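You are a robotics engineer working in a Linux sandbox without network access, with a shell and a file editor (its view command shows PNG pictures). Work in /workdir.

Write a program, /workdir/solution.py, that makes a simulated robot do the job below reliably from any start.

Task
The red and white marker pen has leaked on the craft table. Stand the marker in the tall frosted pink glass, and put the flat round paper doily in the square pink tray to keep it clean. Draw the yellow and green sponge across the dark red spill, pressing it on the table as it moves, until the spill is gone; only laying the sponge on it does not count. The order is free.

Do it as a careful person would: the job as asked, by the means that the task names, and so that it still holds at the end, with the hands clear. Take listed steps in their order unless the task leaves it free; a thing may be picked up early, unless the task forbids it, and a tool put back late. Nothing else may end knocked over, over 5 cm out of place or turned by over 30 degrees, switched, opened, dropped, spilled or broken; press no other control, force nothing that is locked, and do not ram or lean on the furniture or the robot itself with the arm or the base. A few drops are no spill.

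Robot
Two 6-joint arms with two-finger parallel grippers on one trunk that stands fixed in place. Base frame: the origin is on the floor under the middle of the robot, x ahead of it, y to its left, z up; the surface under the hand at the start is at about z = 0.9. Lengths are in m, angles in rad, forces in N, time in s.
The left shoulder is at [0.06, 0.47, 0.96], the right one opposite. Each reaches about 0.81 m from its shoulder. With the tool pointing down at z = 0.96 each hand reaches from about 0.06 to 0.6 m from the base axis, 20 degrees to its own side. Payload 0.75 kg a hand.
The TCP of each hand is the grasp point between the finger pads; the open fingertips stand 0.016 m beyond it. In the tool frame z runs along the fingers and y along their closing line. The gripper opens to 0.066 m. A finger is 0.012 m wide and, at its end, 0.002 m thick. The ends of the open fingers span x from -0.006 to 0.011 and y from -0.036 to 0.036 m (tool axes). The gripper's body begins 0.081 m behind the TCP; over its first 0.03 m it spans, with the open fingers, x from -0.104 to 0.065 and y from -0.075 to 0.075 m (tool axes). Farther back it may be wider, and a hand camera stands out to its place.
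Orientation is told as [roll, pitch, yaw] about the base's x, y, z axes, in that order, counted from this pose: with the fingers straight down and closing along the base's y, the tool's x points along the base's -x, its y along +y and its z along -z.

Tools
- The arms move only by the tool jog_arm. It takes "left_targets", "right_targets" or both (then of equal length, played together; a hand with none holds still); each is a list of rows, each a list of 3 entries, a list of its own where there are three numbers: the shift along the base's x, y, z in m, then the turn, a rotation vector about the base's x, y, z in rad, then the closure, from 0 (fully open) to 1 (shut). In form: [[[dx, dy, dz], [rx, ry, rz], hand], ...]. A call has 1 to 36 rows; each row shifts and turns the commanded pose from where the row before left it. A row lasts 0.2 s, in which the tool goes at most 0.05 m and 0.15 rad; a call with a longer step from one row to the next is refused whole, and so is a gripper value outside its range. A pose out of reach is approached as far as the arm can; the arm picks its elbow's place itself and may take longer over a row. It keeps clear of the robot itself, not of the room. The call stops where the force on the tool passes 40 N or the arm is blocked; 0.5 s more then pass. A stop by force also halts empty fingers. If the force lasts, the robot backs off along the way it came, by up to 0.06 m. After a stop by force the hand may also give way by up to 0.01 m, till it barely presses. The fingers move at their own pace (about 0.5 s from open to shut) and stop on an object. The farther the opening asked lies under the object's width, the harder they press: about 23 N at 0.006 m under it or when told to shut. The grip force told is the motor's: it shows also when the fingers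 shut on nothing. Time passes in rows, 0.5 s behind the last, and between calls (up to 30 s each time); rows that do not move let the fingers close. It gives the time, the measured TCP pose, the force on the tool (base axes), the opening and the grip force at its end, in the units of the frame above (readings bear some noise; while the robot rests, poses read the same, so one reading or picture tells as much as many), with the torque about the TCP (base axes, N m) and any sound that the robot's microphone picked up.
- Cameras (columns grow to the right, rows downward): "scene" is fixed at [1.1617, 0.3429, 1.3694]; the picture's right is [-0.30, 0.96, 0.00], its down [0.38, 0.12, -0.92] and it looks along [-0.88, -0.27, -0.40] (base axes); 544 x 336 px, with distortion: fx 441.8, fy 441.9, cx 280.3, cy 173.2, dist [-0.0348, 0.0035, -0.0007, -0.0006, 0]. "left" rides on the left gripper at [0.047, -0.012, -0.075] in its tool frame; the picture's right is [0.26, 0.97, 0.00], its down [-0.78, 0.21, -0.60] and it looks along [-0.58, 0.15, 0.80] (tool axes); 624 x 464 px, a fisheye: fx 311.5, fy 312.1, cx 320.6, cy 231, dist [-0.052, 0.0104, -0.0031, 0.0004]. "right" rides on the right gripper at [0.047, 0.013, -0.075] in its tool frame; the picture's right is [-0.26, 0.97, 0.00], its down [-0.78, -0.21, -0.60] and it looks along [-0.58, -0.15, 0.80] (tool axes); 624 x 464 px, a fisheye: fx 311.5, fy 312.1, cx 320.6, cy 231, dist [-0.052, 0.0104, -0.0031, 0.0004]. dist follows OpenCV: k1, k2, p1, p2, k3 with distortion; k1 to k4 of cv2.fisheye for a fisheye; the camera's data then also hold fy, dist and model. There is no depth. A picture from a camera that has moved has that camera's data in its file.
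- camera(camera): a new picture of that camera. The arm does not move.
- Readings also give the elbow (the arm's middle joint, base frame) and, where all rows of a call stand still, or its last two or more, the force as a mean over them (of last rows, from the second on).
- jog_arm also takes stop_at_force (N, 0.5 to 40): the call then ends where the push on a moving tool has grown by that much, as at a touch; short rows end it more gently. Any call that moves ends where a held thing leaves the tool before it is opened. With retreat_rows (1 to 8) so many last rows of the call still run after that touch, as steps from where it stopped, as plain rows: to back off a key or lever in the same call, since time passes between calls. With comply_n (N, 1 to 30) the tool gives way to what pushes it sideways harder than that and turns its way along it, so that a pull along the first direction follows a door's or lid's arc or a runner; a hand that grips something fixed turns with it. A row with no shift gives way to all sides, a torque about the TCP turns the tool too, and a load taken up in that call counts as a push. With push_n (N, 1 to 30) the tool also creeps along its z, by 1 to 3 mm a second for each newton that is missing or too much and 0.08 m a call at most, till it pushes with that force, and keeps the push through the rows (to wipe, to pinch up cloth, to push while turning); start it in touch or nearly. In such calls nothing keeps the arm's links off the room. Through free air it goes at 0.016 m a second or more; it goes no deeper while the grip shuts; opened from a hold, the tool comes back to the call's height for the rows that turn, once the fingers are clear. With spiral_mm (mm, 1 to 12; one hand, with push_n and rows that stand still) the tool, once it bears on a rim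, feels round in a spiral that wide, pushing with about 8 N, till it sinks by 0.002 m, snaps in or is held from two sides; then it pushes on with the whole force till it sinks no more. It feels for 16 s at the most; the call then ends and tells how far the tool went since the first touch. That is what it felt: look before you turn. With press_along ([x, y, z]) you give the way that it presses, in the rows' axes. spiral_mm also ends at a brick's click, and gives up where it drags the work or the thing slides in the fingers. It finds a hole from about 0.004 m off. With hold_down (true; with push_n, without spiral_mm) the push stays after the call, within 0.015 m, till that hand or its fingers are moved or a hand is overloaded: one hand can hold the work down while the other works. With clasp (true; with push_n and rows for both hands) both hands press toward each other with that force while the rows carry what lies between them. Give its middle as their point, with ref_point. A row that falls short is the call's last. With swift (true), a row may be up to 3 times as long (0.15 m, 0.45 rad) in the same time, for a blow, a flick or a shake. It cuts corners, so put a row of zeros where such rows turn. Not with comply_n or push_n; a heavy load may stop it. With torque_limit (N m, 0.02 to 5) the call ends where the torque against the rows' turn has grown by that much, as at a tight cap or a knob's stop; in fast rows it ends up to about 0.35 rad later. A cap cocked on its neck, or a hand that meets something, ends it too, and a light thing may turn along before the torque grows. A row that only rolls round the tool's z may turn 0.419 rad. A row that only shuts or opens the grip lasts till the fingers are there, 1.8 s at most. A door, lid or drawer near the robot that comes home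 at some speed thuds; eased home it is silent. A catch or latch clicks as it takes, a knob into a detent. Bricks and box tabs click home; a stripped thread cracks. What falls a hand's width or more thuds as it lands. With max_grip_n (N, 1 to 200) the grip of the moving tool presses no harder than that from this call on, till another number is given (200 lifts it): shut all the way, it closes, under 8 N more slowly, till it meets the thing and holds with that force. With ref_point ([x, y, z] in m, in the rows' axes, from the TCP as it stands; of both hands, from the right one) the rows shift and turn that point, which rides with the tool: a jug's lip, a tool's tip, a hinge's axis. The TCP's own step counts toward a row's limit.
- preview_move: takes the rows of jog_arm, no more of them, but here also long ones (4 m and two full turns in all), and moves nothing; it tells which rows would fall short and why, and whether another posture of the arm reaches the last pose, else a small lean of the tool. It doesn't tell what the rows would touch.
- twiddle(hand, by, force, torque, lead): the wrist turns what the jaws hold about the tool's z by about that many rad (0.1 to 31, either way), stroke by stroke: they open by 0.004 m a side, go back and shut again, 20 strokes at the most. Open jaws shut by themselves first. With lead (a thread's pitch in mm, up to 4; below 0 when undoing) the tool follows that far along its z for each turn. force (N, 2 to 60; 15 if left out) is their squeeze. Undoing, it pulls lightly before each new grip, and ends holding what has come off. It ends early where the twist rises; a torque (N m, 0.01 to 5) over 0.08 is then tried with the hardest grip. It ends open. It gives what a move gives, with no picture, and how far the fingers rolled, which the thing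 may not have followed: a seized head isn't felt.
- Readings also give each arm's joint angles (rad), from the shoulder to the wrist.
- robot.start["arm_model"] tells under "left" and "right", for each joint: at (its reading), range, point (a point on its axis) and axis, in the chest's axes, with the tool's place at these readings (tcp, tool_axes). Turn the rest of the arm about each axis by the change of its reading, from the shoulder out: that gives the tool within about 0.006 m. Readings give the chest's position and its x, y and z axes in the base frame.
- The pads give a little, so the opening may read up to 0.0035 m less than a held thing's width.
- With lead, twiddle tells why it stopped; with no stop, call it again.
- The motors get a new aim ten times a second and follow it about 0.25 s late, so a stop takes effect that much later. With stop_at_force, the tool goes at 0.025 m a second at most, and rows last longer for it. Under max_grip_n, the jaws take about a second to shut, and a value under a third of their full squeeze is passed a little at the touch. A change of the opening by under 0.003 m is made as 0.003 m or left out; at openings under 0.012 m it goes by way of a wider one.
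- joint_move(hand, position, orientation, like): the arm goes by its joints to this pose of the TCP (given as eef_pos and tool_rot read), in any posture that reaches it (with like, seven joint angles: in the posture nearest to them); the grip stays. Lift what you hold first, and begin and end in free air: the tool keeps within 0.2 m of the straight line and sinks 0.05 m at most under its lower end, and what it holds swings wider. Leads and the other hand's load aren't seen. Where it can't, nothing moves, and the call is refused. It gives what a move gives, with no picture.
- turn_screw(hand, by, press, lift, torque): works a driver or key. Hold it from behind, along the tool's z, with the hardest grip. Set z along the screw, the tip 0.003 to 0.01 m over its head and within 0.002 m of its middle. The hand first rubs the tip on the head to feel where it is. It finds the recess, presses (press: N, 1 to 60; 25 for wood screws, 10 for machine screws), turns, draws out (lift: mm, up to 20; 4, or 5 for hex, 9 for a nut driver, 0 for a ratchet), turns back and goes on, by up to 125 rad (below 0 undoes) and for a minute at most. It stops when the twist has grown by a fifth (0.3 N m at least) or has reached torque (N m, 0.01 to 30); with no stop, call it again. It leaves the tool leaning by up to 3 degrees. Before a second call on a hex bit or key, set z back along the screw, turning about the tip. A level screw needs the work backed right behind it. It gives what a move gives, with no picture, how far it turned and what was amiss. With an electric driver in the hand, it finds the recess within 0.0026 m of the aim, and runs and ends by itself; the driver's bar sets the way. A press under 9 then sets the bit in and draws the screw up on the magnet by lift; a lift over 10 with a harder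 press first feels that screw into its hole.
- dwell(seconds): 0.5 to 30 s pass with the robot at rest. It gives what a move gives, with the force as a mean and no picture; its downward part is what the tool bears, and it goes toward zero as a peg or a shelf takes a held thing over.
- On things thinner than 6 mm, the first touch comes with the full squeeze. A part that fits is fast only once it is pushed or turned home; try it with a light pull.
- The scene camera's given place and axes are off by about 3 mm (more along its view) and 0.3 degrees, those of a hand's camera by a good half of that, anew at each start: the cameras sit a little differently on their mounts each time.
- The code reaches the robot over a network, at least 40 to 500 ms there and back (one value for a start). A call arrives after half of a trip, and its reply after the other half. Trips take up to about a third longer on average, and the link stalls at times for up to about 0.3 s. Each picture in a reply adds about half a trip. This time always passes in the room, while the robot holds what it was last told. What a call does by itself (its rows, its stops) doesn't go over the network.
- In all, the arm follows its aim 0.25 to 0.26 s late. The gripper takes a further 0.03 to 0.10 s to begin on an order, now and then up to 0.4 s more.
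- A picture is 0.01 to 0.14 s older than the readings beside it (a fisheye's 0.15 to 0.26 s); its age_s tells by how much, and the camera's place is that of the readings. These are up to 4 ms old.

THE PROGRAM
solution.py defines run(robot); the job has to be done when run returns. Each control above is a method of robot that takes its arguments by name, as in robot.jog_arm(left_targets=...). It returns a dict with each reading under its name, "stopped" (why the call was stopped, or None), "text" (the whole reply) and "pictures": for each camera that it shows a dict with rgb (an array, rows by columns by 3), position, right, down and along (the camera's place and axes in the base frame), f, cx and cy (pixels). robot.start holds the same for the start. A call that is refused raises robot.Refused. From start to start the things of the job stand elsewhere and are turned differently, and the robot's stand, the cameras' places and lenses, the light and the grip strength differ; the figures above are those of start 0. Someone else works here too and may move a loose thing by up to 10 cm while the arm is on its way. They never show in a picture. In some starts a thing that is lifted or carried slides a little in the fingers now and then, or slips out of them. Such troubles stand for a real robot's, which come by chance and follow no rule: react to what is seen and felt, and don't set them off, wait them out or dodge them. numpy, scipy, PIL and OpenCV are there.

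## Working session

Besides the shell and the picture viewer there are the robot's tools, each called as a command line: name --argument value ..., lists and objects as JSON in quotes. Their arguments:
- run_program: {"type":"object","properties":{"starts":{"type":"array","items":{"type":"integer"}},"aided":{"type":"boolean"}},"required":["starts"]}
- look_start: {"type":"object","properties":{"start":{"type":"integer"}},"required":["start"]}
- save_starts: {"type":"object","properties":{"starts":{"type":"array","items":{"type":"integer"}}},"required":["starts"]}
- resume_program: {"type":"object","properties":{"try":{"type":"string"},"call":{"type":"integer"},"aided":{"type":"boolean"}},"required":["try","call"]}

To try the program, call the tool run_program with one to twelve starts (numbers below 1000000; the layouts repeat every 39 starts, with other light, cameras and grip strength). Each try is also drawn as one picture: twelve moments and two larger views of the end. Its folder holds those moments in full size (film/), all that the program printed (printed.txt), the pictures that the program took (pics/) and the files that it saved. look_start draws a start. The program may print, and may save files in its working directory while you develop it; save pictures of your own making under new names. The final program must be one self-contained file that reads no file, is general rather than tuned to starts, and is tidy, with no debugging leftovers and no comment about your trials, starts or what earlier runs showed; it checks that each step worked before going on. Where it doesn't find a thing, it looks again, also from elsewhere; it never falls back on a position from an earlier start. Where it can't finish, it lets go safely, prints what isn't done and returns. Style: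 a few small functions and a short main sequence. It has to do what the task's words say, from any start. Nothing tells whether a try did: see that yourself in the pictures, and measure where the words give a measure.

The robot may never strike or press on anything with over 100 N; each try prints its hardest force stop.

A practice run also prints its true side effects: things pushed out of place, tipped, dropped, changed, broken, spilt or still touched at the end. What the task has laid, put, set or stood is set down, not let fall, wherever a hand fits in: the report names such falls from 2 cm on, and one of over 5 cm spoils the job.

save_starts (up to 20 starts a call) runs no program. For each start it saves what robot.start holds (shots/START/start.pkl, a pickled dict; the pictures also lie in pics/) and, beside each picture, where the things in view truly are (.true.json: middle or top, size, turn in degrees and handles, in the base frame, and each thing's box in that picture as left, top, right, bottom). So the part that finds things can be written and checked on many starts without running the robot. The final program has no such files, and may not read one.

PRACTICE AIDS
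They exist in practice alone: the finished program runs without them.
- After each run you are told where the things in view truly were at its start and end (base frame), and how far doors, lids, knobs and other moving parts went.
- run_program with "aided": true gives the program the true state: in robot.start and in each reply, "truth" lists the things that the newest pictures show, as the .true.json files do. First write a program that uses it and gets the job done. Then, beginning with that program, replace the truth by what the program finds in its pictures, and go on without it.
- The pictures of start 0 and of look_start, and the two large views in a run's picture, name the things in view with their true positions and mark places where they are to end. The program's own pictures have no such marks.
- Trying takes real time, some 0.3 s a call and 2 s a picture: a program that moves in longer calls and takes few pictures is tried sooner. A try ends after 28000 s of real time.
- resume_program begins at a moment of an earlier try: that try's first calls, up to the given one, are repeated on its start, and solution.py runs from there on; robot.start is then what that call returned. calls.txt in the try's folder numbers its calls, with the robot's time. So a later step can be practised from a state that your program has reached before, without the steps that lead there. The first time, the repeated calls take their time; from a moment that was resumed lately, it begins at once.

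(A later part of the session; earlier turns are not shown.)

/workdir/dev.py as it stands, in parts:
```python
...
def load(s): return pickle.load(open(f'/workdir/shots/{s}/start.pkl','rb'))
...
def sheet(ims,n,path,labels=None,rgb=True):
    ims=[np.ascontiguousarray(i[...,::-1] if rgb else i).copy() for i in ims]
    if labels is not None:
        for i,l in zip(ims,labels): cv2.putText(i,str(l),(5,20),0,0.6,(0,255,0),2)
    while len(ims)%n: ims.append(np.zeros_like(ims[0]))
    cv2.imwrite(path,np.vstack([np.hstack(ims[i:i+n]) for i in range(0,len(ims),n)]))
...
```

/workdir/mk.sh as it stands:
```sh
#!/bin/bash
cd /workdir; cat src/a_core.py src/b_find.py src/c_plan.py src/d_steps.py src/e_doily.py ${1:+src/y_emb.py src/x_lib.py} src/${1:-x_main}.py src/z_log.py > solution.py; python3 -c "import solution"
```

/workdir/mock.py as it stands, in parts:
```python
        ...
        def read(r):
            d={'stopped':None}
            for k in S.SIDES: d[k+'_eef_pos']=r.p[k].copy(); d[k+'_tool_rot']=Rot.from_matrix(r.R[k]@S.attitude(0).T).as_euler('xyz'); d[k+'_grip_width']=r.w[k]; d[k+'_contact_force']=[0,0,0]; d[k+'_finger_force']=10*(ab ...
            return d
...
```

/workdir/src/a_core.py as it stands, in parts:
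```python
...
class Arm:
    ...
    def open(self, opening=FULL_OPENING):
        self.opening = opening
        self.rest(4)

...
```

View /workdir/runs/054_start307/film.png

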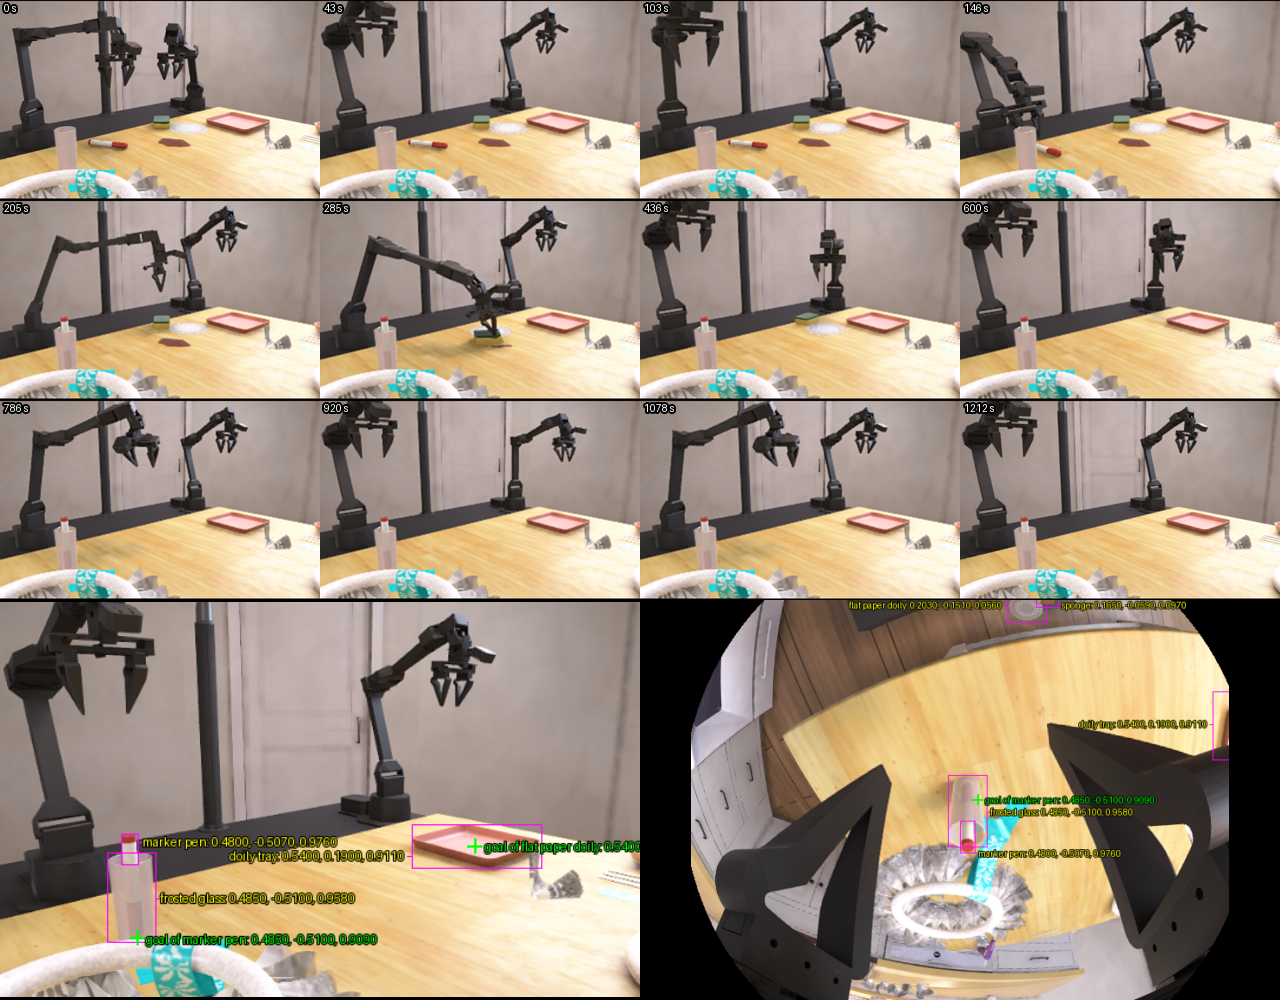

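```bash
cd /workdir; ls runs/054_start307 runs/054_start307/film; head -5 runs/054_start307/calls.txt | cut -c1-250; wc -l runs/054_start307/calls.txt; cat pk.py sq.sh ctx.sh
```

```text
runs/054_start307:
calls.txt
film
film.png
pics
printed.txt
solution.py

runs/054_start307/film:
00_0s.png
01_43s.png
02_103s.png
03_146s.png
04_205s.png
05_285s.png
06_436s.png
07_600s.png
08_786s.png
09_920s.png
10_1078s.png
11_1212s.png
1 1.5 s jog_arm
2 6.4 s jog_arm
3 7.2 s jog_arm
4 9.0 s jog_arm
5 9.9 s jog_arm
913 runs/054_start307/calls.txt
"""pk.py run ncols scale n1 n2 ... : pictures by my call numbers"""
import sys,glob,cv2,pickle,os,numpy as np
from dev import sheet
ims=[];lab=[]
n=int(sys.argv[1]); sc=float(sys.argv[2])
for a in sys.argv[3:]:
    if 'start' in a:
        d=sorted(glob.glob(f'/workdir/runs/{a}'))[-1]; L=pickle.load(open(d+'/log.pkl','rb'))
        fs=sorted((f for f in glob.glob(d+'/pics/*.png') if not os.path.basename(f).startswith('000')),key=lambda f:int(os.path.basename(f).split('_')[0])); continue
    i=min(range(len(L)),key=lambda i:abs(L[i]['n']-int(a))); im=cv2.imread(fs[i])
    im=cv2.copyMakeBorder(im,0,464-im.shape[0],0,624-im.shape[1],0)
    ims.append(cv2.resize(im,None,fx=sc,fy=sc,interpolation=cv2.INTER_AREA)); lab.append(f"{os.path.basename(d)[9:]}:{L[i]['n']}")
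sheet(ims,n,'/workdir/pics/v.png',lab,rgb=False)
#!/bin/bash
# sq.sh run from to : compact log by call number
f=$(ls -d runs/$1 | tail -1)/moves.txt
grep -v "MOVED wooden\|MOVED pink tum" $f | awk -v a=$2 -v b=$3 '{ if ($1 ~ /^[0-9]+$/) n=$1; if (n>=a && n<=b) print }' | sed 's/; the commanded pose is now the measured one//; s/stopped in row//; s/ t=[0-9.]*//; s/  */ /g; s/\[ /[/g; s/, / /g' | grep -E "${4:-.}" | cut -c1-${5:-135}
#!/bin/bash
# ctx.sh run pattern before after [nth]
f=runs/$1/moves.txt; n=$(grep -nE "$2" $f | sed -n "${5:-1}p" | cut -d: -f1); sed -n "$((n-$3)),$((n+$4))p" $f | grep -v "^[0-9]* camera\|MOVED wooden\|MOVED pink tum" | sed 's/ (the readings.*//; s/; the commanded.*//; s/ t=[0-9.]*//; s/  */ /g; s/\[ /[/g; s/, / /g; s/stopped in //' | cut -c1-${W:-150}
```

```bash
cd /workdir; cat > pt.py <<'E'
"""pt.py run ncols scale t0 t1 : pictures of an unlogged run between two times"""
import sys,glob,cv2,os,numpy as np
from dev import sheet
d='/workdir/runs/'+sys.argv[1]; n=int(sys.argv[2]); sc=float(sys.argv[3]); t0,t1=map(float,sys.argv[4:6])
calls=[l.split() for l in open(d+'/calls.txt')]; cams=[(int(c[0]),float(c[1])) for c in calls if c[3].startswith('camera')]
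fs=sorted((f for f in glob.glob(d+'/pics/*.png') if not os.path.basename(f).startswith('000')),key=lambda f:int(os.path.basename(f).split('_')[0]))
print(len(cams),len(fs))
ims=[];lab=[]
for (k,t),f in zip(cams,fs):
    if t0<=t<=t1: ims.append(cv2.resize(cv2.imread(f),None,fx=sc,fy=sc,interpolation=cv2.INTER_AREA)); lab.append(f"{k} {t:.0f}s {os.path.basename(f)[-9:-4]}")
sheet(ims,n,'/workdir/pics/v.png',lab,rgb=False)
E
python3 pt.py 054_start307 4 0.55 395 470
```

```text
223 223
```

View /workdir/pics/v.png

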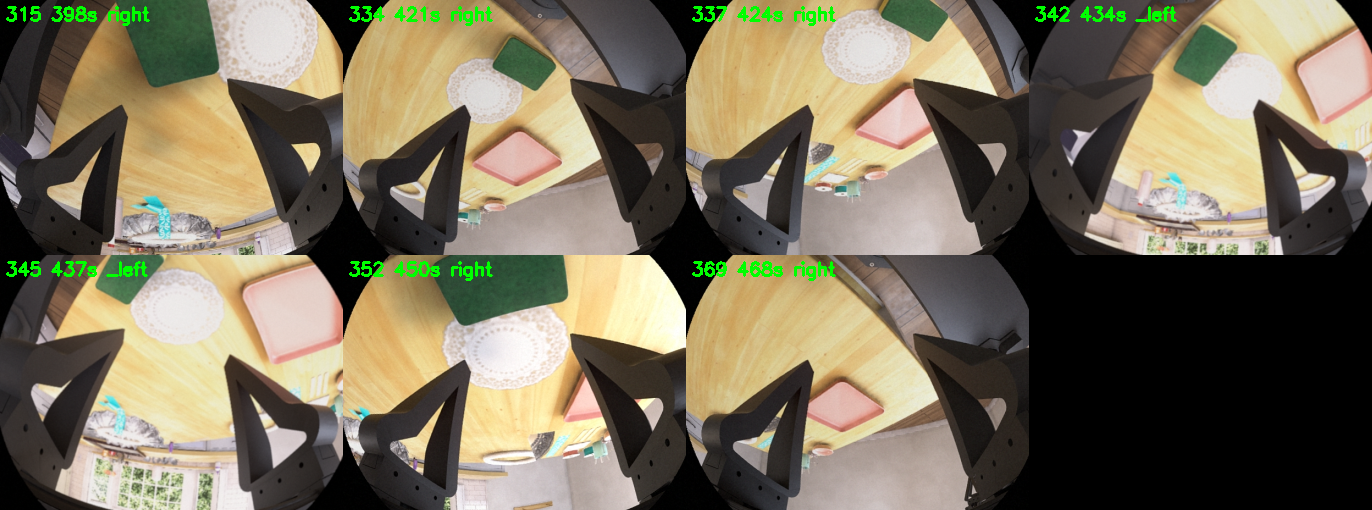

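```bash
cd /workdir; for i in 6 7 8 9 10 11 12 13; do echo "== e$i"; cat src/x_e$i.py | grep -v '^$' | cut -c1-170; done | head -150; ./mk.sh
```

```text
== e6
def run(robot):
    table = Table(robot)
    table.study()
    try:
        doily_to_edge(table)
    except Failed as e:
        print('FAILED', e)
== e7
def run(robot):
    table = embedded(robot); L, R = table.arms
    doily = table.find(L, "doily"); sponge = table.find(R, "sponge"); state('start')
    u = toward(bearing(doily.place - sponge.place))
    pts = sponge.footprint(); pts = pts[sponge.gap(pts) < -0.02]; spot = pts[np.argmax(np.linalg.norm(pts - doily.place, axis=1))] * 0.5 + 0.5 * sponge.place
    R.open(FINGER_GAP)
    ops = [Option(spot + 0.021 * UP - A @ (0.009, 0, FINGERTIP), A, 0.05 * UP, -4 * np.max((bulk(R, spot, A)[0] - spot) @ u) - 0.3 * lean) for h in np.arange(24) * np.pi 
           if sponge.gap(spot + np.outer((-1, 1), 0.015 * A[:, 1])).max() < -0.008]
    p, A, o, _ = table.best(R, ops, "sponge"); table.travel(R, p + o, A); R.settle(p + 0.025 * UP, A, within=0.002); R.settle(p, A, within=0.002, step=0.008); state('pinn
    L.open(0); at = doily.place
    ops = [Option(q, B, -0.06 * B[:, 2], -0.3 * lean + 5 * min(g, 0.06)) for h in np.arange(24) * np.pi / 12 for lean in (0.15, 0.3, 0.45, 0.6) for B in [attitude(h, lean
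           for g in [apart(L, q, B, R, p, A)] if g > 0.015 and ease("left", q + 0.05 * u, B) > 0.1]
    q, B, o, _ = table.best(L, ops); L.move(at_height(q + 2 * o, 1.1), B); L.move(q + o, B); L.press(q, B); state('pressed', L, R)
    for k in range(4):
        L.move(q + 0.018 * (k + 1) * u - 0.02 * UP, B, step=0.008); state(f'pull{k}', L)
    scene(table)
    L.shift(0.06 * UP); R.shift(0.06 * UP); L.open(); R.open(); L.park(); table.find(R, "sponge"); state('end')
== e8
def setup(table, lean, off, roll=True):
    doily = table.find(table.left, "doily"); sponge = table.find(table.right, "sponge")
    pts = sponge.footprint(); near = pts[np.argmin(np.linalg.norm(pts - doily.place, axis=1))]
    u = toward(bearing(near - doily.place))
    spot = next(p for p in line(near, near - 0.06 * u, 61) if sponge.gap(p) > off)
    def ops(arm):
        for flip, pitch, ask in itertools.product((-1, 1), (-0.3, -0.15, 0, 0.15, 0.3, 0.45), (0, -0.3, 0.3, -0.6, 0.6)):
            A = attitude(bearing(u) + ask, lean, flip * np.pi / 2) @ turn(0, pitch, 0)
            yield Option(spot - A @ (0.003, 0, FINGERTIP), A, 0.06 * UP - 0.02 * u, -0.5 * abs(pitch) - abs(ask))
    arm = max(table.arms, key=lambda a: table.rate(a, ops(a), "sponge")[0])
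    p, A, o, _ = table.best(arm, ops(arm), "sponge"); table.travel(arm, p + o, A)
    print('A', A[:, 2], A[:, 1], 'u', u)
    arm.open(0); arm.settle(p + 0.008 * UP - 0.012 * u, A); arm.settle(p + 0.004 * UP, A, step=0.006); state('there', arm)
    return arm, p, A, u
def pry(table, lean):
    arm, p, A, u = setup(table, lean, 0.002)
    arm.shift(-0.012 * UP, step=0.004); state('pressed', arm); arm.look()
    y = A[:, 1] * np.sign(A[:, 1] @ u)
    for k in range(6):
        arm.opening += 0.011; arm.play([(0.0055 * y / 3, np.zeros(3))] * 3); state(f'open{k}', arm)
        if k in (2, 5): arm.look()
        if arm.width() < arm.opening - 0.02: break
    arm.open(0.01); arm.shift(0.05 * UP - 0.02 * u, step=0.01); arm.open(); table.find(arm, "sponge"); state('end')
def run(robot):
    table = embedded(robot)
    try: pry(table, 0.7)
    except Failed as e: print('FAILED', e)
== e9
def run(robot):
    table = embedded(robot); R = table.right
    doily = table.find(table.left, "doily"); sponge = table.find(R, "sponge"); state('start')
    pts = sponge.footprint(); pts = pts[sponge.gap(pts) < -0.006]; spot = pts[np.argmin(np.linalg.norm(pts - doily.place, axis=1))]
    u = toward(bearing(spot - doily.place))
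    ops = [Option(spot - A @ (0.009, 0, FINGERTIP) + 0.032 * UP, A, 0.05 * UP, 2 * A[:, 2] @ -u) for h in np.arange(24) * np.pi / 12 for lean in (0.45, 0.6, 0.75) for A i
    p, A, o, _ = table.best(R, ops, "sponge"); print(A[:, 2], u, spot); table.travel(R, p + o, A); R.open(0.008); R.settle(p + 0.006 * UP, A, within=0.002)
    try:
        for depth in (0.01, 0.016, 0.021, 0.025):
            R.settle(p - depth * UP, A, within=0.002, step=0.006); state(f'down {depth}', R); R.look()
            R.settle(p + 0.012 * UP, A, within=0.003, step=0.008); state('   up')
            if tr('sponge')[2] > 0.92: break
    except Failed as e: print(e)
    R.shift(0.05 * UP); R.open(); table.find(R, "sponge"); state('end')
== e10
def side_grips(sponge, depth=0.024, along=0.0):
    for end, lean in itertools.product((0, 1), (0.0, 0.15, 0.3, 0.45)):
        axes = attitude(sponge.yaw + end * np.pi, lean)
        yield Option(sponge.place + along * toward(sponge.yaw) + (0.032 - depth) * UP - axes @ (0.003, 0, FINGERTIP), axes, 0.07 * UP, -0.3 * lean)
def quiet(f, *a, **k):
    try: f(*a, **k)
    except Failed as e: print('   !', str(e)[:80])
def run(robot):
    table = embedded(robot); L, R = table.arms
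    doily = table.find(L, "doily"); sponge = table.find(R, "sponge"); state('start')
    depth = 0.024
    p, A = table.approach(R, "sponge", lambda s: side_grips(s, depth))
    R.settle(p + (depth + 0.008) * UP, A, within=0.0015); R.look()
    R.settle(p, A, within=0.003, step=0.008); state('down', R)
    quiet(R.open, 0.045); R.look(); state('shut', R)
    quiet(R.shift, 0.02 * UP, step=0.008); state('up2', R)
    quiet(R.shift, 0.03 * UP, step=0.008); state('up5', R); scene(table); R.look()
    quiet(R.shift, 0.05 * UP, step=0.008); state('up10', R); scene(table)
    quiet(R.rest, 15); state('wait', R)
    quiet(R.settle, p + 0.004 * UP, A, step=0.01); state('back', R)
    R.open(); R.shift(0.07 * UP); state('open', R); table.find(R, "sponge"); state('end')
== e11
def run(robot):
    table = embedded(robot); L, R = table.arms
    doily = table.find(L, "doily"); sponge = table.find(R, "sponge"); state('start')
    pts = sponge.footprint(); catch = pts[np.argmin(np.linalg.norm(pts - doily.place, axis=1))]
    u = toward(bearing(catch - doily.place))
    p, A = table.approach(R, "sponge", lambda s: side_grips(s))
    R.settle(p + 0.032 * UP, A, within=0.0015)
    R.settle(p, A, within=0.003, step=0.008)
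    quiet(R.open, 0.04); state('shut', R)
    L.open(0); at = doily.place - 0.01 * u
    ops = [Option(q, B, -0.06 * B[:, 2], -0.3 * lean + 5 * min(g, 0.06) - 0.3 * B[:, 2] @ u) for h in np.arange(24) * np.pi / 12 for lean in (0.15, 0.3, 0.45, 0.6, 0.75) 
           for g in [apart(L, q, B, R, p, A)] if g > 0.005]
    q, B, o, _ = table.best(L, ops); L.move(at_height(q + 2 * o, 1.1), B); L.move(q + o, B); L.press(q, B); quiet(L.shift, -0.016 * UP, 0.005); state('pressed', L, R)
    for k in range(3):
        quiet(R.move, p + 0.012 * UP + 0.016 * (k + 1) * u, A, step=0.006); state(f'pull{k}', R)
        r = robot.dwell(seconds=30); R.reading = L.reading = r; scene(table); state('   waited', L, R)
    L.shift(0.06 * UP); L.open(); L.park(); quiet(R.settle, at_height(R.pose()[0], p[2]), A, step=0.01); R.open(); R.shift(0.07 * UP);  table.find(R, "sponge"); state('en
== e12
def run(robot):
    table = embedded(robot); L, R = table.arms
    doily = table.find(L, "doily"); sponge = table.find(R, "sponge"); state('start')
    off = at_height(sponge.place - tr('sponge'), 0)
    p, A = table.approach(R, "sponge", lambda s: side_grips(s))
    R.settle(p + 0.032 * UP, A, within=0.0015)
    R.settle(p, A, within=0.003, step=0.008)
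    quiet(R.open, 0.04); quiet(R.open, 0.02); state('shut', R)
    high = at_height(p + (0.02, -0.08, 0), 1.13)
    quiet(R.move, high, A, step=0.012); R.rest(10); scene(table); state('high', R)
    c = np.array(TRUTH['flat paper doily']['own_corners']) + off; mid = tr('doily') + off
    n = np.cross(c[2] - c[0], c[3] - c[1]); n /= np.linalg.norm(n); print('normal', n, 'mid', mid)
    heading = bearing(np.cross(n, UP)); radial = bearing(mid - shoulder('left'))
    if np.cos(heading - radial) < 0: heading += np.pi
    B = attitude(heading, np.pi / 2 - 0.25); q = mid - 0.03 * B[:, 2] - 0.01 * UP
    print('ease', ease('left', q, B), ease('left', q - 0.1 * B[:, 2], B), apart(L, q, B, R, *R.pose()))
    L.move(q - 0.12 * B[:, 2] + 0.04 * UP, B); L.settle(q - 0.1 * B[:, 2], B); L.look(); L.settle(q, B, step=0.012); quiet(L.open, 0); L.look(); state('pinched', L, R)
    print('Lpose', L.pose()[0]); way = mid - (tr('sponge') + off); way /= np.linalg.norm(way)
    for k in range(12):
        quiet(L.play, [(0.004 * way, np.zeros(3))] * 3); R.reading = L.reading; scene(table); state(f'pull{k}', L, R)
        if L.reading['stopped'] or np.linalg.norm(tr('sponge') - tr('doily')) > 0.17: break
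    L.look()
== e13
def run(robot):
    table = embedded(robot); L, R = table.arms
    arm = R
    for depth in (0.012, 0.016, 0.02):
        sponge = table.find(arm, "sponge")
        p, A = table.approach(arm, "sponge", lambda s: side_grips(s, depth))
        arm.settle(p + (depth + 0.008) * UP, A, within=0.0015); arm.look()
        arm.settle(p, A, within=0.002, step=0.006); a = tr('sponge')
        quiet(arm.open, 0.052); w = arm.width(), arm.reading[arm.side + '_finger_force']
        quiet(arm.shift, 0.045 * UP, step=0.01); arm.rest(4); b = tr('sponge'); h = arm.pose()[0][2] - p[2]
        quiet(arm.settle, p, A, within=0.002, step=0.008)
        arm.open(); quiet(arm.shift, 0.04 * UP, step=0.008); arm.look(); c = tr('sponge')
        print(depth, 'lean', round(np.arccos(-A[2, 2]), 2), 'down', a, w, f'lift {h:.3f} sponge {b[2] - 0.916:.3f}', 'after', c, arm.width())
        if c[2] > 0.92: arm.settle(p, A); break
```

run_program --starts '[307,311,310]' --aided true

```text
start 307: the program ran to its end; ended at 535 s after 417 calls; force stops 0; side effects: none; picture: runs/055_start307/film.png
truly, at the start (base frame, m): marker pen middle [0.394, -0.342, 0.909], turned 32.0 degrees; pink tumbler top [0.485, -0.51, 0.909], turned -46.0 degrees; flat paper doily middle [0.43, 0.0, 0.9], its own corners [[0.479, 0.069, 0.9], [0.361, 0.049, 0.9], [0.381, -0.07, 0.902], [0.5, -0.049, 0.9]], 100% lying open; doily tray middle [0.54, 0.19, 0.911], turned -92.0 degrees; sponge middle [0.34, -0.059, 0.916]; frosted glass middle [0.485, -0.51, 0.958], turned -46.0 degrees; hanging ribbon middle [0.632, -0.507, 0.921], its own corners [[0.531, -0.442, 0.9], [0.554, -0.412, 0.9], [0.582, -0.547, 0.9], [0.546, -0.538, 0.9]], 54% lying open
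truly, at the end (base frame, m): marker pen middle [0.483, -0.508, 0.976], turned -80.0 degrees; pink tumbler top [0.485, -0.51, 0.909], turned -46.0 degrees; flat paper doily middle [0.546, 0.188, 0.905], its own corners [[0.6, 0.254, 0.904], [0.481, 0.243, 0.907], [0.494, 0.124, 0.913], [0.611, 0.134, 0.904]], 100% lying open; doily tray middle [0.54, 0.19, 0.911], turned -92.0 degrees; sponge middle [0.46, 0.139, 0.938]; frosted glass middle [0.485, -0.51, 0.958], turned -46.0 degrees
The doily clings to the sponge: the two are moved together, and the sponge stays on the tray's rim

start 311: the program ran to its end; ended at 846 s after 615 calls; force stops 0; side effects: sponge tipped; sponge on the floor; doily on the floor; picture: runs/055_start311/film.png
truly, at the start (base frame, m): marker pen middle [0.433, -0.238, 0.909], turned 143.0 degrees; pink tumbler top [0.546, -0.304, 0.909], turned -143.0 degrees; flat paper doily middle [0.43, 0.05, 0.9], its own corners [[0.479, 0.119, 0.9], [0.361, 0.099, 0.9], [0.381, -0.02, 0.901], [0.5, 0.001, 0.9]], 100% lying open; doily tray middle [0.492, 0.306, 0.911], turned -129.0 degrees; sponge middle [0.323, -0.006, 0.916]; frosted glass middle [0.546, -0.304, 0.958], turned -143.0 degrees; hanging ribbon middle [0.632, -0.457, 0.921], its own corners [[0.531, -0.392, 0.9], [0.554, -0.362, 0.9], [0.582, -0.497, 0.9], [0.546, -0.488, 0.9]], 54% lying open
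truly, at the end (base frame, m): marker pen middle [0.544, -0.305, 0.976], turned -49.0 degrees; pink tumbler top [0.546, -0.304, 0.909], turned -143.0 degrees; flat paper doily middle [0.005, 0.317, 0.047], its own corners [[-0.076, 0.336, 0.031], [0.033, 0.371, 0.0], [0.081, 0.319, 0.066], [-0.018, 0.276, 0.116]], 61% lying open; doily tray middle [0.492, 0.307, 0.911], turned -129.0 degrees; sponge middle [0.049, 0.356, 0.033]; frosted glass middle [0.546, -0.304, 0.958], turned -143.0 degrees
The doily clings to the sponge: the two are moved together, and the sponge stays on the tray's rim
Could not put the doily in the tray: the doily does not lie in the tray
Could not put the doily in the tray: the sponge was not found
Could not put the doily in the tray: the doily was not found
Could not put the doily in the tray: the doily was not found
NOT DONE: put the doily in the tray

start 310: the program ran to its end; ended at 569 s after 387 calls; force stops 0; side effects: none; picture: runs/055_start310/film.png
truly, at the start (base frame, m): marker pen middle [0.322, -0.267, 0.909], turned -24.0 degrees; pink tumbler top [0.283, -0.372, 0.909], turned -28.0 degrees; flat paper doily middle [0.38, 0.05, 0.9], its own corners [[0.429, 0.119, 0.9], [0.311, 0.099, 0.9], [0.331, -0.02, 0.902], [0.45, 0.001, 0.9]], 100% lying open; doily tray middle [0.379, 0.35, 0.911], turned -79.0 degrees; sponge middle [0.31, -0.053, 0.916]; frosted glass middle [0.283, -0.372, 0.958], turned -28.0 degrees
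truly, at the end (base frame, m): marker pen middle [0.285, -0.367, 0.976], turned -37.0 degrees; pink tumbler top [0.283, -0.372, 0.909], turned -28.0 degrees; flat paper doily middle [0.386, 0.35, 0.906], its own corners [[0.449, 0.407, 0.904], [0.329, 0.413, 0.906], [0.324, 0.294, 0.919], [0.443, 0.287, 0.904]], 100% lying open; doily tray middle [0.379, 0.35, 0.911], turned -79.0 degrees; sponge middle [0.297, 0.267, 0.938]; frosted glass middle [0.283, -0.372, 0.958], turned -28.0 degrees; hanging ribbon middle [0.582, -0.457, 0.921], its own corners [[0.48, -0.392, 0.9], [0.504, -0.362, 0.9], [0.532, -0.497, 0.9], [0.495, -0.488, 0.9]], 54% lying open
The doily clings to the sponge: the two are moved together, and the sponge stays on the tray's rim
```

```bash
cd /workdir; grep -n "# lower\|# open\|# back\|# laid" runs/055_start311/moves.txt | cut -c1-200 | head -16; echo; grep -n "# lower\|# open\|# back\|# laid" runs/055_start310/moves.txt | cut -c1-200 | tail -6;  echo; grep -n "# lower\|# open\|# back\|# laid" runs/055_start307/moves.txt | cut -c1-200 | tail -6
```

```text
543:   # lower true [0.507, 0.307, 1.106]   [0.077 0.003 0.107] top 1.087 open 0.36 z [0.935, 1.043, 1.08, 0.97]
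548:   # lower true [0.476, 0.305, 1.096]   [0.047 0.002 0.098] top 1.077 open 0.38 z [0.927, 1.033, 1.07, 0.961]
551:   # lower true [0.449, 0.302, 1.081]   [ 0.021 -0.002  0.083] top 1.062 open 0.39 z [0.912, 1.017, 1.055, 0.947]
554:   # lower true [0.424, 0.3, 1.06]   [ 0.013 -0.001  0.071] top 1.041 open 0.63 z [0.908, 0.999, 1.035, 0.939]
557:   # lower true [0.402, 0.299, 1.038]   [ 0.003 -0.001  0.059] top 1.018 open 0.79 z [0.907, 0.981, 1.013, 0.933]
561:   # lower true [0.387, 0.298, 1.002]   [-0.004 -0.001  0.034] top 0.982 open 0.93 z [0.905, 0.951, 0.977, 0.914]
564:   # lower true [0.383, 0.295, 0.977]   [-0.002 -0.003  0.02 ] top 0.957 open 1.0 z [0.904, 0.929, 0.953, 0.907]
567:   # lower true [0.377, 0.296, 0.943]   [-0.001 -0.001  0.007] top 0.922 open 1.0 z [0.904, 0.907, 0.919, 0.904]
571:   # lower true [0.387, 0.294, 0.955]   [-0.005 -0.006  0.006] top 0.922 open 1.0 z [0.904, 0.905, 0.918, 0.904]
574:   # open true [0.383, 0.294, 0.944]   [-0.004 -0.005  0.005] top 0.914 open 1.0 z [0.904, 0.905, 0.91, 0.904]
578:   # back true [0.363, 0.291, 0.956]   [-0.027 -0.008  0.01 ] top 0.926 open 1.0 z [0.904, 0.922, 0.924, 0.904]
588:   # laid laid doily [-0.487  0.01  -0.853] top 0.118 open 0.61 z [0.031, 0.0, 0.066, 0.116] fit 0.20 [0.563 0.447] 0 
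593:   # laid laid doily [-0.487  0.01  -0.853] top 0.118 open 0.61 z [0.031, 0.0, 0.066, 0.116] fit 0.29 [0.358 0.427] 0 
598:   # laid laid doily [-0.487  0.01  -0.853] top 0.118 open 0.61 z [0.031, 0.0, 0.066, 0.116] fit 0.24 [0.339 0.189] 0 
607:   # laid laid doily [-0.487  0.01  -0.853] top 0.118 open 0.61 z [0.031, 0.0, 0.066, 0.116] fit 0.21 [0.463 0.479] 0 
612:   # laid laid doily [-0.487  0.01  -0.853] top 0.118 open 0.61 z [0.031, 0.0, 0.066, 0.116] fit 0.30 [0.344 0.415] 0 

558:   # lower true [0.3, 0.267, 0.973]   [ 0.001 -0.003  0.017] top 0.95 open 1.0 z [0.904, 0.912, 0.95, 0.913]
561:   # lower true [0.296, 0.265, 0.942]   [0.002 0.    0.006] top 0.92 open 1.0 z [0.904, 0.904, 0.92, 0.904]
564:   # lower true [0.305, 0.275, 0.953]   [0.002 0.    0.005] top 0.918 open 1.0 z [0.904, 0.904, 0.918, 0.904]
567:   # open true [0.304, 0.271, 0.942]   [ 0.005 -0.002  0.005] top 0.91 open 1.0 z [0.904, 0.905, 0.909, 0.904]
570:   # back true [0.297, 0.267, 0.938]   [0.007 0.    0.006] top 0.919 open 1.0 z [0.904, 0.906, 0.919, 0.904]
576:   # laid laid doily [0.007 0.    0.006] top 0.919 open 1.0 z [0.904, 0.906, 0.919, 0.904] fit 0.61 [0.384 0.353] 0 

613:   # lower true [0.456, 0.139, 0.971]   [ 0.001 -0.004  0.019] top 0.954 open 1.0 z [0.904, 0.923, 0.952, 0.908]
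616:   # lower true [0.454, 0.137, 0.938]   [ 0.004 -0.001  0.007] top 0.922 open 1.0 z [0.904, 0.907, 0.92, 0.904]
620:   # lower true [0.463, 0.141, 0.945]   [ 0.004 -0.002  0.006] top 0.92 open 1.0 z [0.904, 0.905, 0.918, 0.904]
622:   # open true [0.46, 0.139, 0.939]   [ 0.006 -0.002  0.005] top 0.916 open 1.0 z [0.904, 0.907, 0.913, 0.904]
624:   # back true [0.46, 0.139, 0.938]   [ 0.006 -0.002  0.005] top 0.916 open 1.0 z [0.904, 0.907, 0.913, 0.904]
630:   # laid laid doily [ 0.006 -0.002  0.005] top 0.916 open 1.0 z [0.904, 0.907, 0.913, 0.904] fit 0.52 [0.549 0.192] 0 
```

View /workdir/runs/054_start311/film.png

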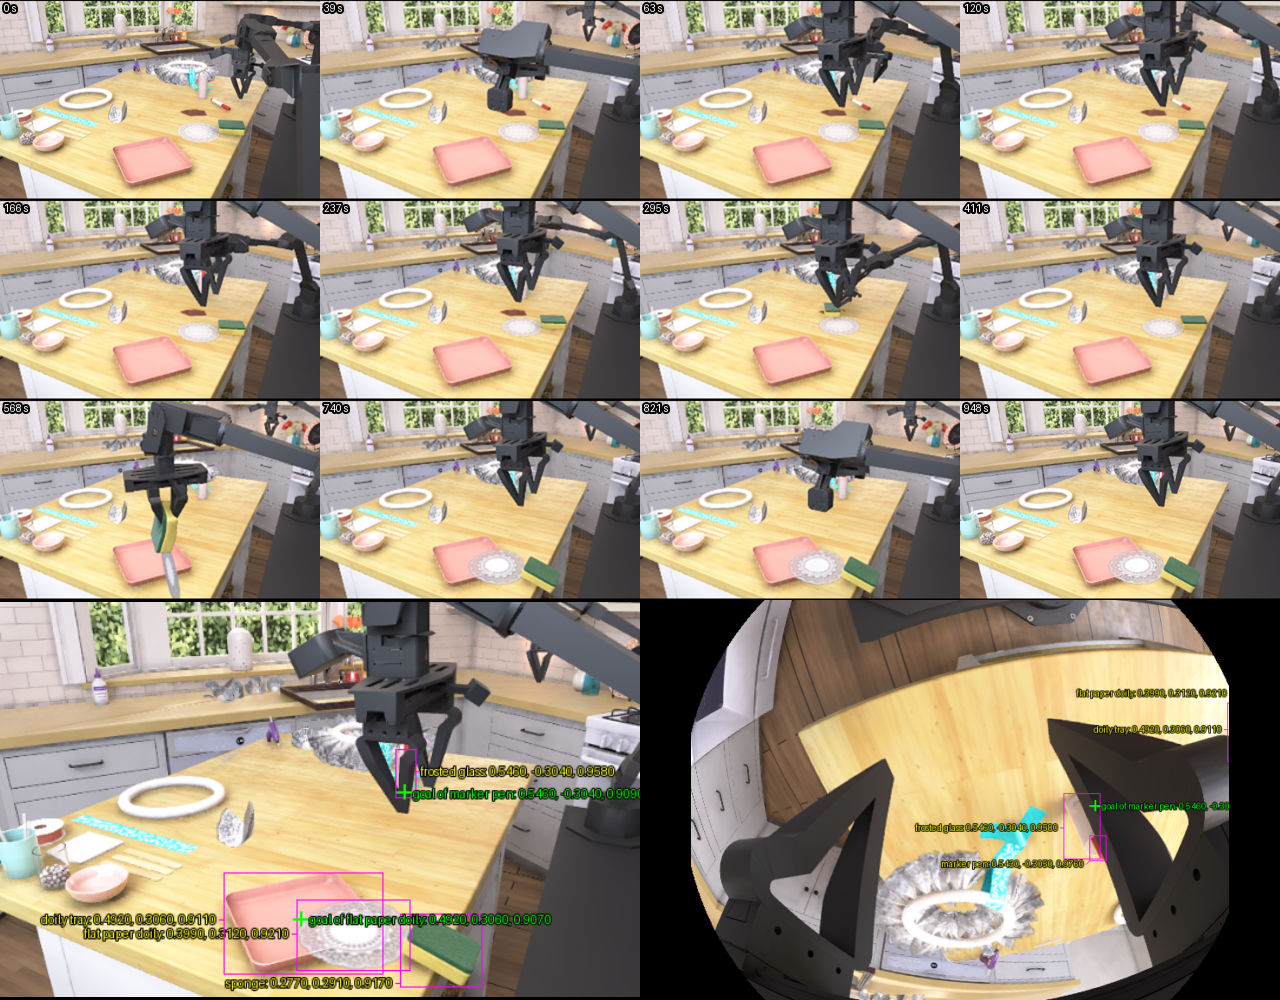

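```bash
cd /workdir; for r in 055_start311 055_start310 055_start307; do echo $r; ./ctx.sh $r "# open" 9 8; done; echo; ./ctx.sh 055_start311 "# lower" 22 0
```

```text
055_start311
 # MOVED flat paper doily [0.49 0.303 0.92] [0.491 0.305 0.907] 
390 l 3 [0.3481 0.2957 0.9489] [0.92 0.09 -0.39] F [3.0 -0.2 6.0] w 0.0163 11.9 
 # lower true [0.377 0.296 0.943] [-0.001 -0.001 0.007] top 0.922 open 1.0 z [0.904 0.907 0.919 0.904]
391 l 4 [0.3625 0.3002 0.9596] [0.68 0.1 -0.73] F [-0.6 -2.1 -8.3] w 0.0163 11.9 
 # MOVED flat paper doily [0.489 0.309 0.904] [0.487 0.301 0.906] 
392 l 2 [0.3644 0.2968 0.971 ] [0.69 0.07 -0.72] F [-1.1 -1.6 -7.5] w 0.0163 12.0 
 # lower true [0.387 0.294 0.955] [-0.005 -0.006 0.006] top 0.922 open 1.0 z [0.904 0.905 0.918 0.904]
 # MOVED sponge [0.387 0.294 0.955] [0.383 0.294 0.944] 
393 l 4 [0.365 0.2954 0.9724] [0.69 0.07 -0.72] F [1.5 -3.5 -7.3] w 0.066 0.0 
 # open true [0.383 0.294 0.944] [-0.004 -0.005 0.005] top 0.914 open 1.0 z [0.904 0.905 0.91 0.904]
 # MOVED flat paper doily [0.488 0.302 0.905] [0.465 0.299 0.91] 
 # MOVED sponge [0.383 0.294 0.944] [0.363 0.291 0.956] 
394 l 6 [0.333 0.2908 0.9997] [0.7 0.06 -0.71] F [4.7 -5.4 -6.2] w 0.066 0.0 
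 # back true [0.363 0.291 0.956] [-0.027 -0.008 0.01 ] top 0.926 open 1.0 z [0.904 0.922 0.924 0.904]
 # MOVED flat paper doily [0.465 0.299 0.91] [0.376 0.268 0.982] 
 # MOVED sponge [0.363 0.291 0.956] [0.269 0.236 0.934] 
395 l 6 [0.3328 0.2889 1.0963] [0.7 0.06 -0.72] F [0.8 -2.1 -9.2] w 0.066 0.1 
 # MOVED flat paper doily [0.376 0.268 0.982] [0.005 0.317 0.047] 
055_start310
 # lower true [0.3 0.267 0.973] [0.001 -0.003 0.017] top 0.95 open 1.0 z [0.904 0.912 0.95 0.913]
 # MOVED flat paper doily [0.38 0.347 0.917] [0.381 0.35 0.906] 
375 l 3 [0.2719 0.2457 0.9506] [0.65 0.66 -0.38] F [0.8 -4.6 5.1] w 0.0154 11.2 
 # lower true [0.296 0.265 0.942] [0.002 0. 0.006] top 0.92 open 1.0 z [0.904 0.904 0.92 0.904]
376 l 4 [0.2833 0.2552 0.9668] [0.5 0.51 -0.71] F [5.3 -14.2 0.6] w 0.0154 10.8 
377 l 1 [0.2854 0.2593 0.9734] [0.49 0.5 -0.72] F [2.6 -7.7 -3.0] w 0.0154 10.8 
 # lower true [0.305 0.275 0.953] [0.002 0. 0.005] top 0.918 open 1.0 z [0.904 0.904 0.918 0.904]
 # MOVED sponge [0.305 0.275 0.953] [0.304 0.271 0.942] 
378 l 4 [0.2856 0.26 0.9742] [0.48 0.49 -0.72] F [2.5 -9.5 -2.0] w 0.0656 0.1 
 # open true [0.304 0.271 0.942] [0.005 -0.002 0.005] top 0.91 open 1.0 z [0.904 0.905 0.909 0.904]
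 # MOVED sponge [0.304 0.271 0.942] [0.297 0.267 0.938] 
379 l 6 [0.2624 0.2391 0.9994] [0.49 0.49 -0.72] F [-0.2 5.6 -8.5] w 0.0656 0.0 
 # back true [0.297 0.267 0.938] [0.007 0. 0.006] top 0.919 open 1.0 z [0.904 0.906 0.919 0.904]
380 l 5 [0.2624 0.2329 1.0963] [0.48 0.5 -0.72] F [-0.4 1.5 -9.8] w 0.0656 0.1 
381 l 9 [0.4073 0.3454 1.1018] [-0.18 0.06 -0.98] F [-17.1 6.9 -11.8] w 0.0656 0.2 
382 l 2 [0.408 0.3455 1.1019] [-0.18 0.06 -0.98] F [-17.1 5.4 -11.8] w 0.0656 0.0 
 # fit tray 1 0.05 fit 0.64 [0.378 0.352] 12 true [0.379 0.35 0.911] -79.0 0
055_start307
 # lower true [0.456 0.139 0.971] [0.001 -0.004 0.019] top 0.954 open 1.0 z [0.904 0.923 0.952 0.908]
 # MOVED flat paper doily [0.541 0.186 0.919] [0.544 0.189 0.907] 
404 l 3 [0.4307 0.1227 0.9462] [0.78 0.49 -0.39] F [1.4 -3.4 5.2] w 0.0137 10.6 
 # lower true [0.454 0.137 0.938] [0.004 -0.001 0.007] top 0.922 open 1.0 z [0.904 0.907 0.92 0.904]
405 l 4 [0.441 0.129 0.9471] [0.58 0.39 -0.71] F [-1.2 0.1 -4.2] w 0.0137 10.0 
406 l 2 [0.4446 0.1304 0.9573] [0.58 0.38 -0.72] F [0.5 -2.0 -7.7] w 0.0137 10.2 
407 l 1 [0.4448 0.1303 0.9652] [0.59 0.37 -0.72] F [3.0 -5.2 -5.2] w 0.0137 10.1 
 # lower true [0.463 0.141 0.945] [0.004 -0.002 0.006] top 0.92 open 1.0 z [0.904 0.905 0.918 0.904]
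408 l 4 [0.4448 0.13 0.966 ] [0.59 0.37 -0.72] F [1.4 -0.9 -6.7] w 0.0658 0.1 
 # open true [0.46 0.139 0.939] [0.006 -0.002 0.005] top 0.916 open 1.0 z [0.904 0.907 0.913 0.904]
409 l 6 [0.4174 0.1113 0.9908] [0.59 0.37 -0.72] F [0.9 0.8 -7.3] w 0.0658 0.1 
 # back true [0.46 0.139 0.938] [0.006 -0.002 0.005] top 0.916 open 1.0 z [0.904 0.907 0.913 0.904]
410 l 6 [0.4174 0.1079 1.1001] [0.6 0.35 -0.72] F [-6.2 12.5 -8.8] w 0.0658 0.0 
411 l 7 [0.5043 0.2122 1.0835] [0.15 -0.08 -0.99] F [23.8 -15.2 10.9] w 0.0658 0.0 
412 l 2 [0.5043 0.2123 1.0837] [0.15 -0.08 -0.99] F [19.1 -13.8 8.8] w 0.0658 0.0 
 # fit tray 1 0.05 fit 0.60 [0.54 0.191] -2 true [0.54 0.19 0.911] -92.0 0
 # laid laid doily [0.006 -0.002 0.005] top 0.916 open 1.0 z [0.904 0.907 0.913 0.904] fit 0.52 [0.549 0.192] 0 

368 l 4 [0.1841 -0.033 0.9184] [0.92 -0.3 -0.24] F [-0.2 1.9 5.2] w 0.066 0.0 
369 l 2 [0.2031 -0.0381 0.9172] [0.93 -0.29 -0.24] F [-0.1 15.0 5.1] w 0.066 0.0 
370 l 1 [0.2044 -0.042 0.9189] [0.92 -0.29 -0.25] F [-0.2 15.1 5.2] w 0.066 0.0 
371 l 2 [0.2239 -0.0468 0.9207] [0.92 -0.29 -0.25] F [-0.3 15.8 3.8] w 0.066 0.0 
372 l 2 [0.251 -0.0565 0.9189] [0.92 -0.29 -0.25] F [-1.2 15.3 4.2] w 0.066 0.0 
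373 l 4 [0.252 -0.0583 0.9203] [0.92 -0.29 -0.25] F [-0.9 9.8 5.1] w 0.0163 11.7 
 # MOVED flat paper doily [0.395 -0.101 0.901] [0.348 -0.097 0.995] 
374 l 11 [0.2513 -0.0662 1.0949] [0.92 -0.28 -0.26] F [1.1 -0.2 -8.8] w 0.0163 12.2 
 # best [0.3485 0.2957 0.949 ] [0.92 0.09 -0.39]
 # MOVED flat paper doily [0.348 -0.097 0.995] [0.347 -0.104 1.082] 
375 l 3 [0.2515 -0.0685 1.1821] [0.92 -0.29 -0.26] F [0.7 4.9 -8.0] w 0.0163 11.7 
 # MOVED flat paper doily [0.347 -0.104 1.082] [0.579 0.312 1.061] 
376 l 16 [0.4837 0.3133 1.1683] [0.91 0.1 -0.4 ] F [5.6 -6.3 1.1] w 0.0163 11.5 
 # MOVED flat paper doily [0.579 0.312 1.061] [0.575 0.312 1.034] 
377 l 1 [0.4816 0.3124 1.14 ] [0.92 0.09 -0.39] F [9.7 -5.9 4.8] w 0.0163 11.4 
378 l 2 [0.4808 0.3119 1.1389] [0.92 0.09 -0.38] F [9.5 -6.4 4.1] w 0.0163 11.3 
 # fit tray 1 0 fit 0.30 [0.489 0.308] -38 true [0.492 0.306 0.911] -129.0 0
 # fit tray 1 0.05 fit 0.30 [0.49 0.308] -38 true [0.492 0.306 0.911] -129.0 0
380 l 3 [0.4779 0.3113 1.1271] [0.92 0.09 -0.37] F [0.3 -1.5 6.8] w 0.0163 11.6 
 # MOVED flat paper doily [0.575 0.312 1.033] [0.569 0.309 1.007] 
381 l 2 [0.4794 0.3086 1.1146] [0.92 0.09 -0.39] F [-0.8 -1.9 5.8] w 0.0163 12.2 
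 # lower true [0.507 0.307 1.106] [0.077 0.003 0.107] top 1.087 open 0.36 z [0.935 1.043 1.08 0.97]
```

```bash
cd /workdir; cat > t.py <<'E'
import glob,re,pickle,numpy as np
for d in sorted(glob.glob('runs/0[45]*_start*')):
    try:
        if 'clings' not in open(d+'/printed.txt').read(): continue
        L=open(d+'/moves.txt').read().splitlines(); log=pickle.load(open(d+'/log.pkl','rb'))
    except Exception: continue
    edge=round(log[8]['truth']['flat paper doily']['centre'][0]/0.05-0.6)*0.05+0.03-0.15
    out=[];last=None;xs=[]
    for l in L:
        if m:=re.search(r'# drag \[ ?(\S+) +(\S+) *\] true \[(\S+), (\S+), (\S+)\]',l): last=[float(x) for x in m.groups()]
        elif last and (m:=re.search(r'# fit sponge .* \[ ?(\S+) +(\S+) *\] (\S+) true \[(\S+), (\S+), (\S+)\]',l)):
            if last[0]-edge<0.035: out.append(f"goal {1000*(last[0]-edge):.0f} held {1000*(last[2]-edge):.0f} free {1000*(float(m[4])-edge):.0f} seen {1000*(float(m[1])-edge):.0f} z {m[6]}")
            last=None
    print(d[5:],int(d.split('start')[1])%39,round(edge,3),' | '.join(out))
E
python3 t.py
```

```text
042_start3 3 0.18 
042_start34 34 0.28 goal 14 held 14 free 4 seen 6 z 0.917
042_start35 35 0.23 goal 21 held 18 free 12 seen 14 z 0.916
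042_start74 35 0.23 goal 22 held 21 free 14 seen 17 z 0.916
042_start76 37 0.18 
042_start8 8 0.28 goal 9 held 21 free 9 seen 5 z 0.916
043_start3 3 0.18 
043_start38 38 0.28 goal 17 held 23 free 14 seen 13 z 0.916
043_start73 34 0.28 goal 12 held 15 free 9 seen 10 z 0.916
043_start76 37 0.18 
044_start3 3 0.18 
044_start35 35 0.23 goal 21 held 20 free 12 seen 14 z 0.916
044_start38 38 0.28 goal 17 held 22 free 14 seen 13 z 0.916
044_start47 8 0.28 goal 8 held 13 free 8 seen 3 z 0.916
044_start73 34 0.28 goal 12 held 18 free 6 seen 6 z 0.917
044_start76 37 0.18 
053_start229 34 0.28 goal 10 held 13 free 2 seen 5 z 0.916
053_start232 37 0.23 goal 12 held 21 free 6 seen 5 z 0.916
053_start237 3 0.23 goal 15 held 24 free 12 seen 13 z 0.917
055_start307 34 0.28 goal 9 held 8 free 1 seen 3 z 0.916
055_start310 37 0.23 goal 13 held 16 free 3 seen 2 z 0.916
055_start311 38 0.28 goal 14 held 15 free -1 seen 2 z 0.916
```

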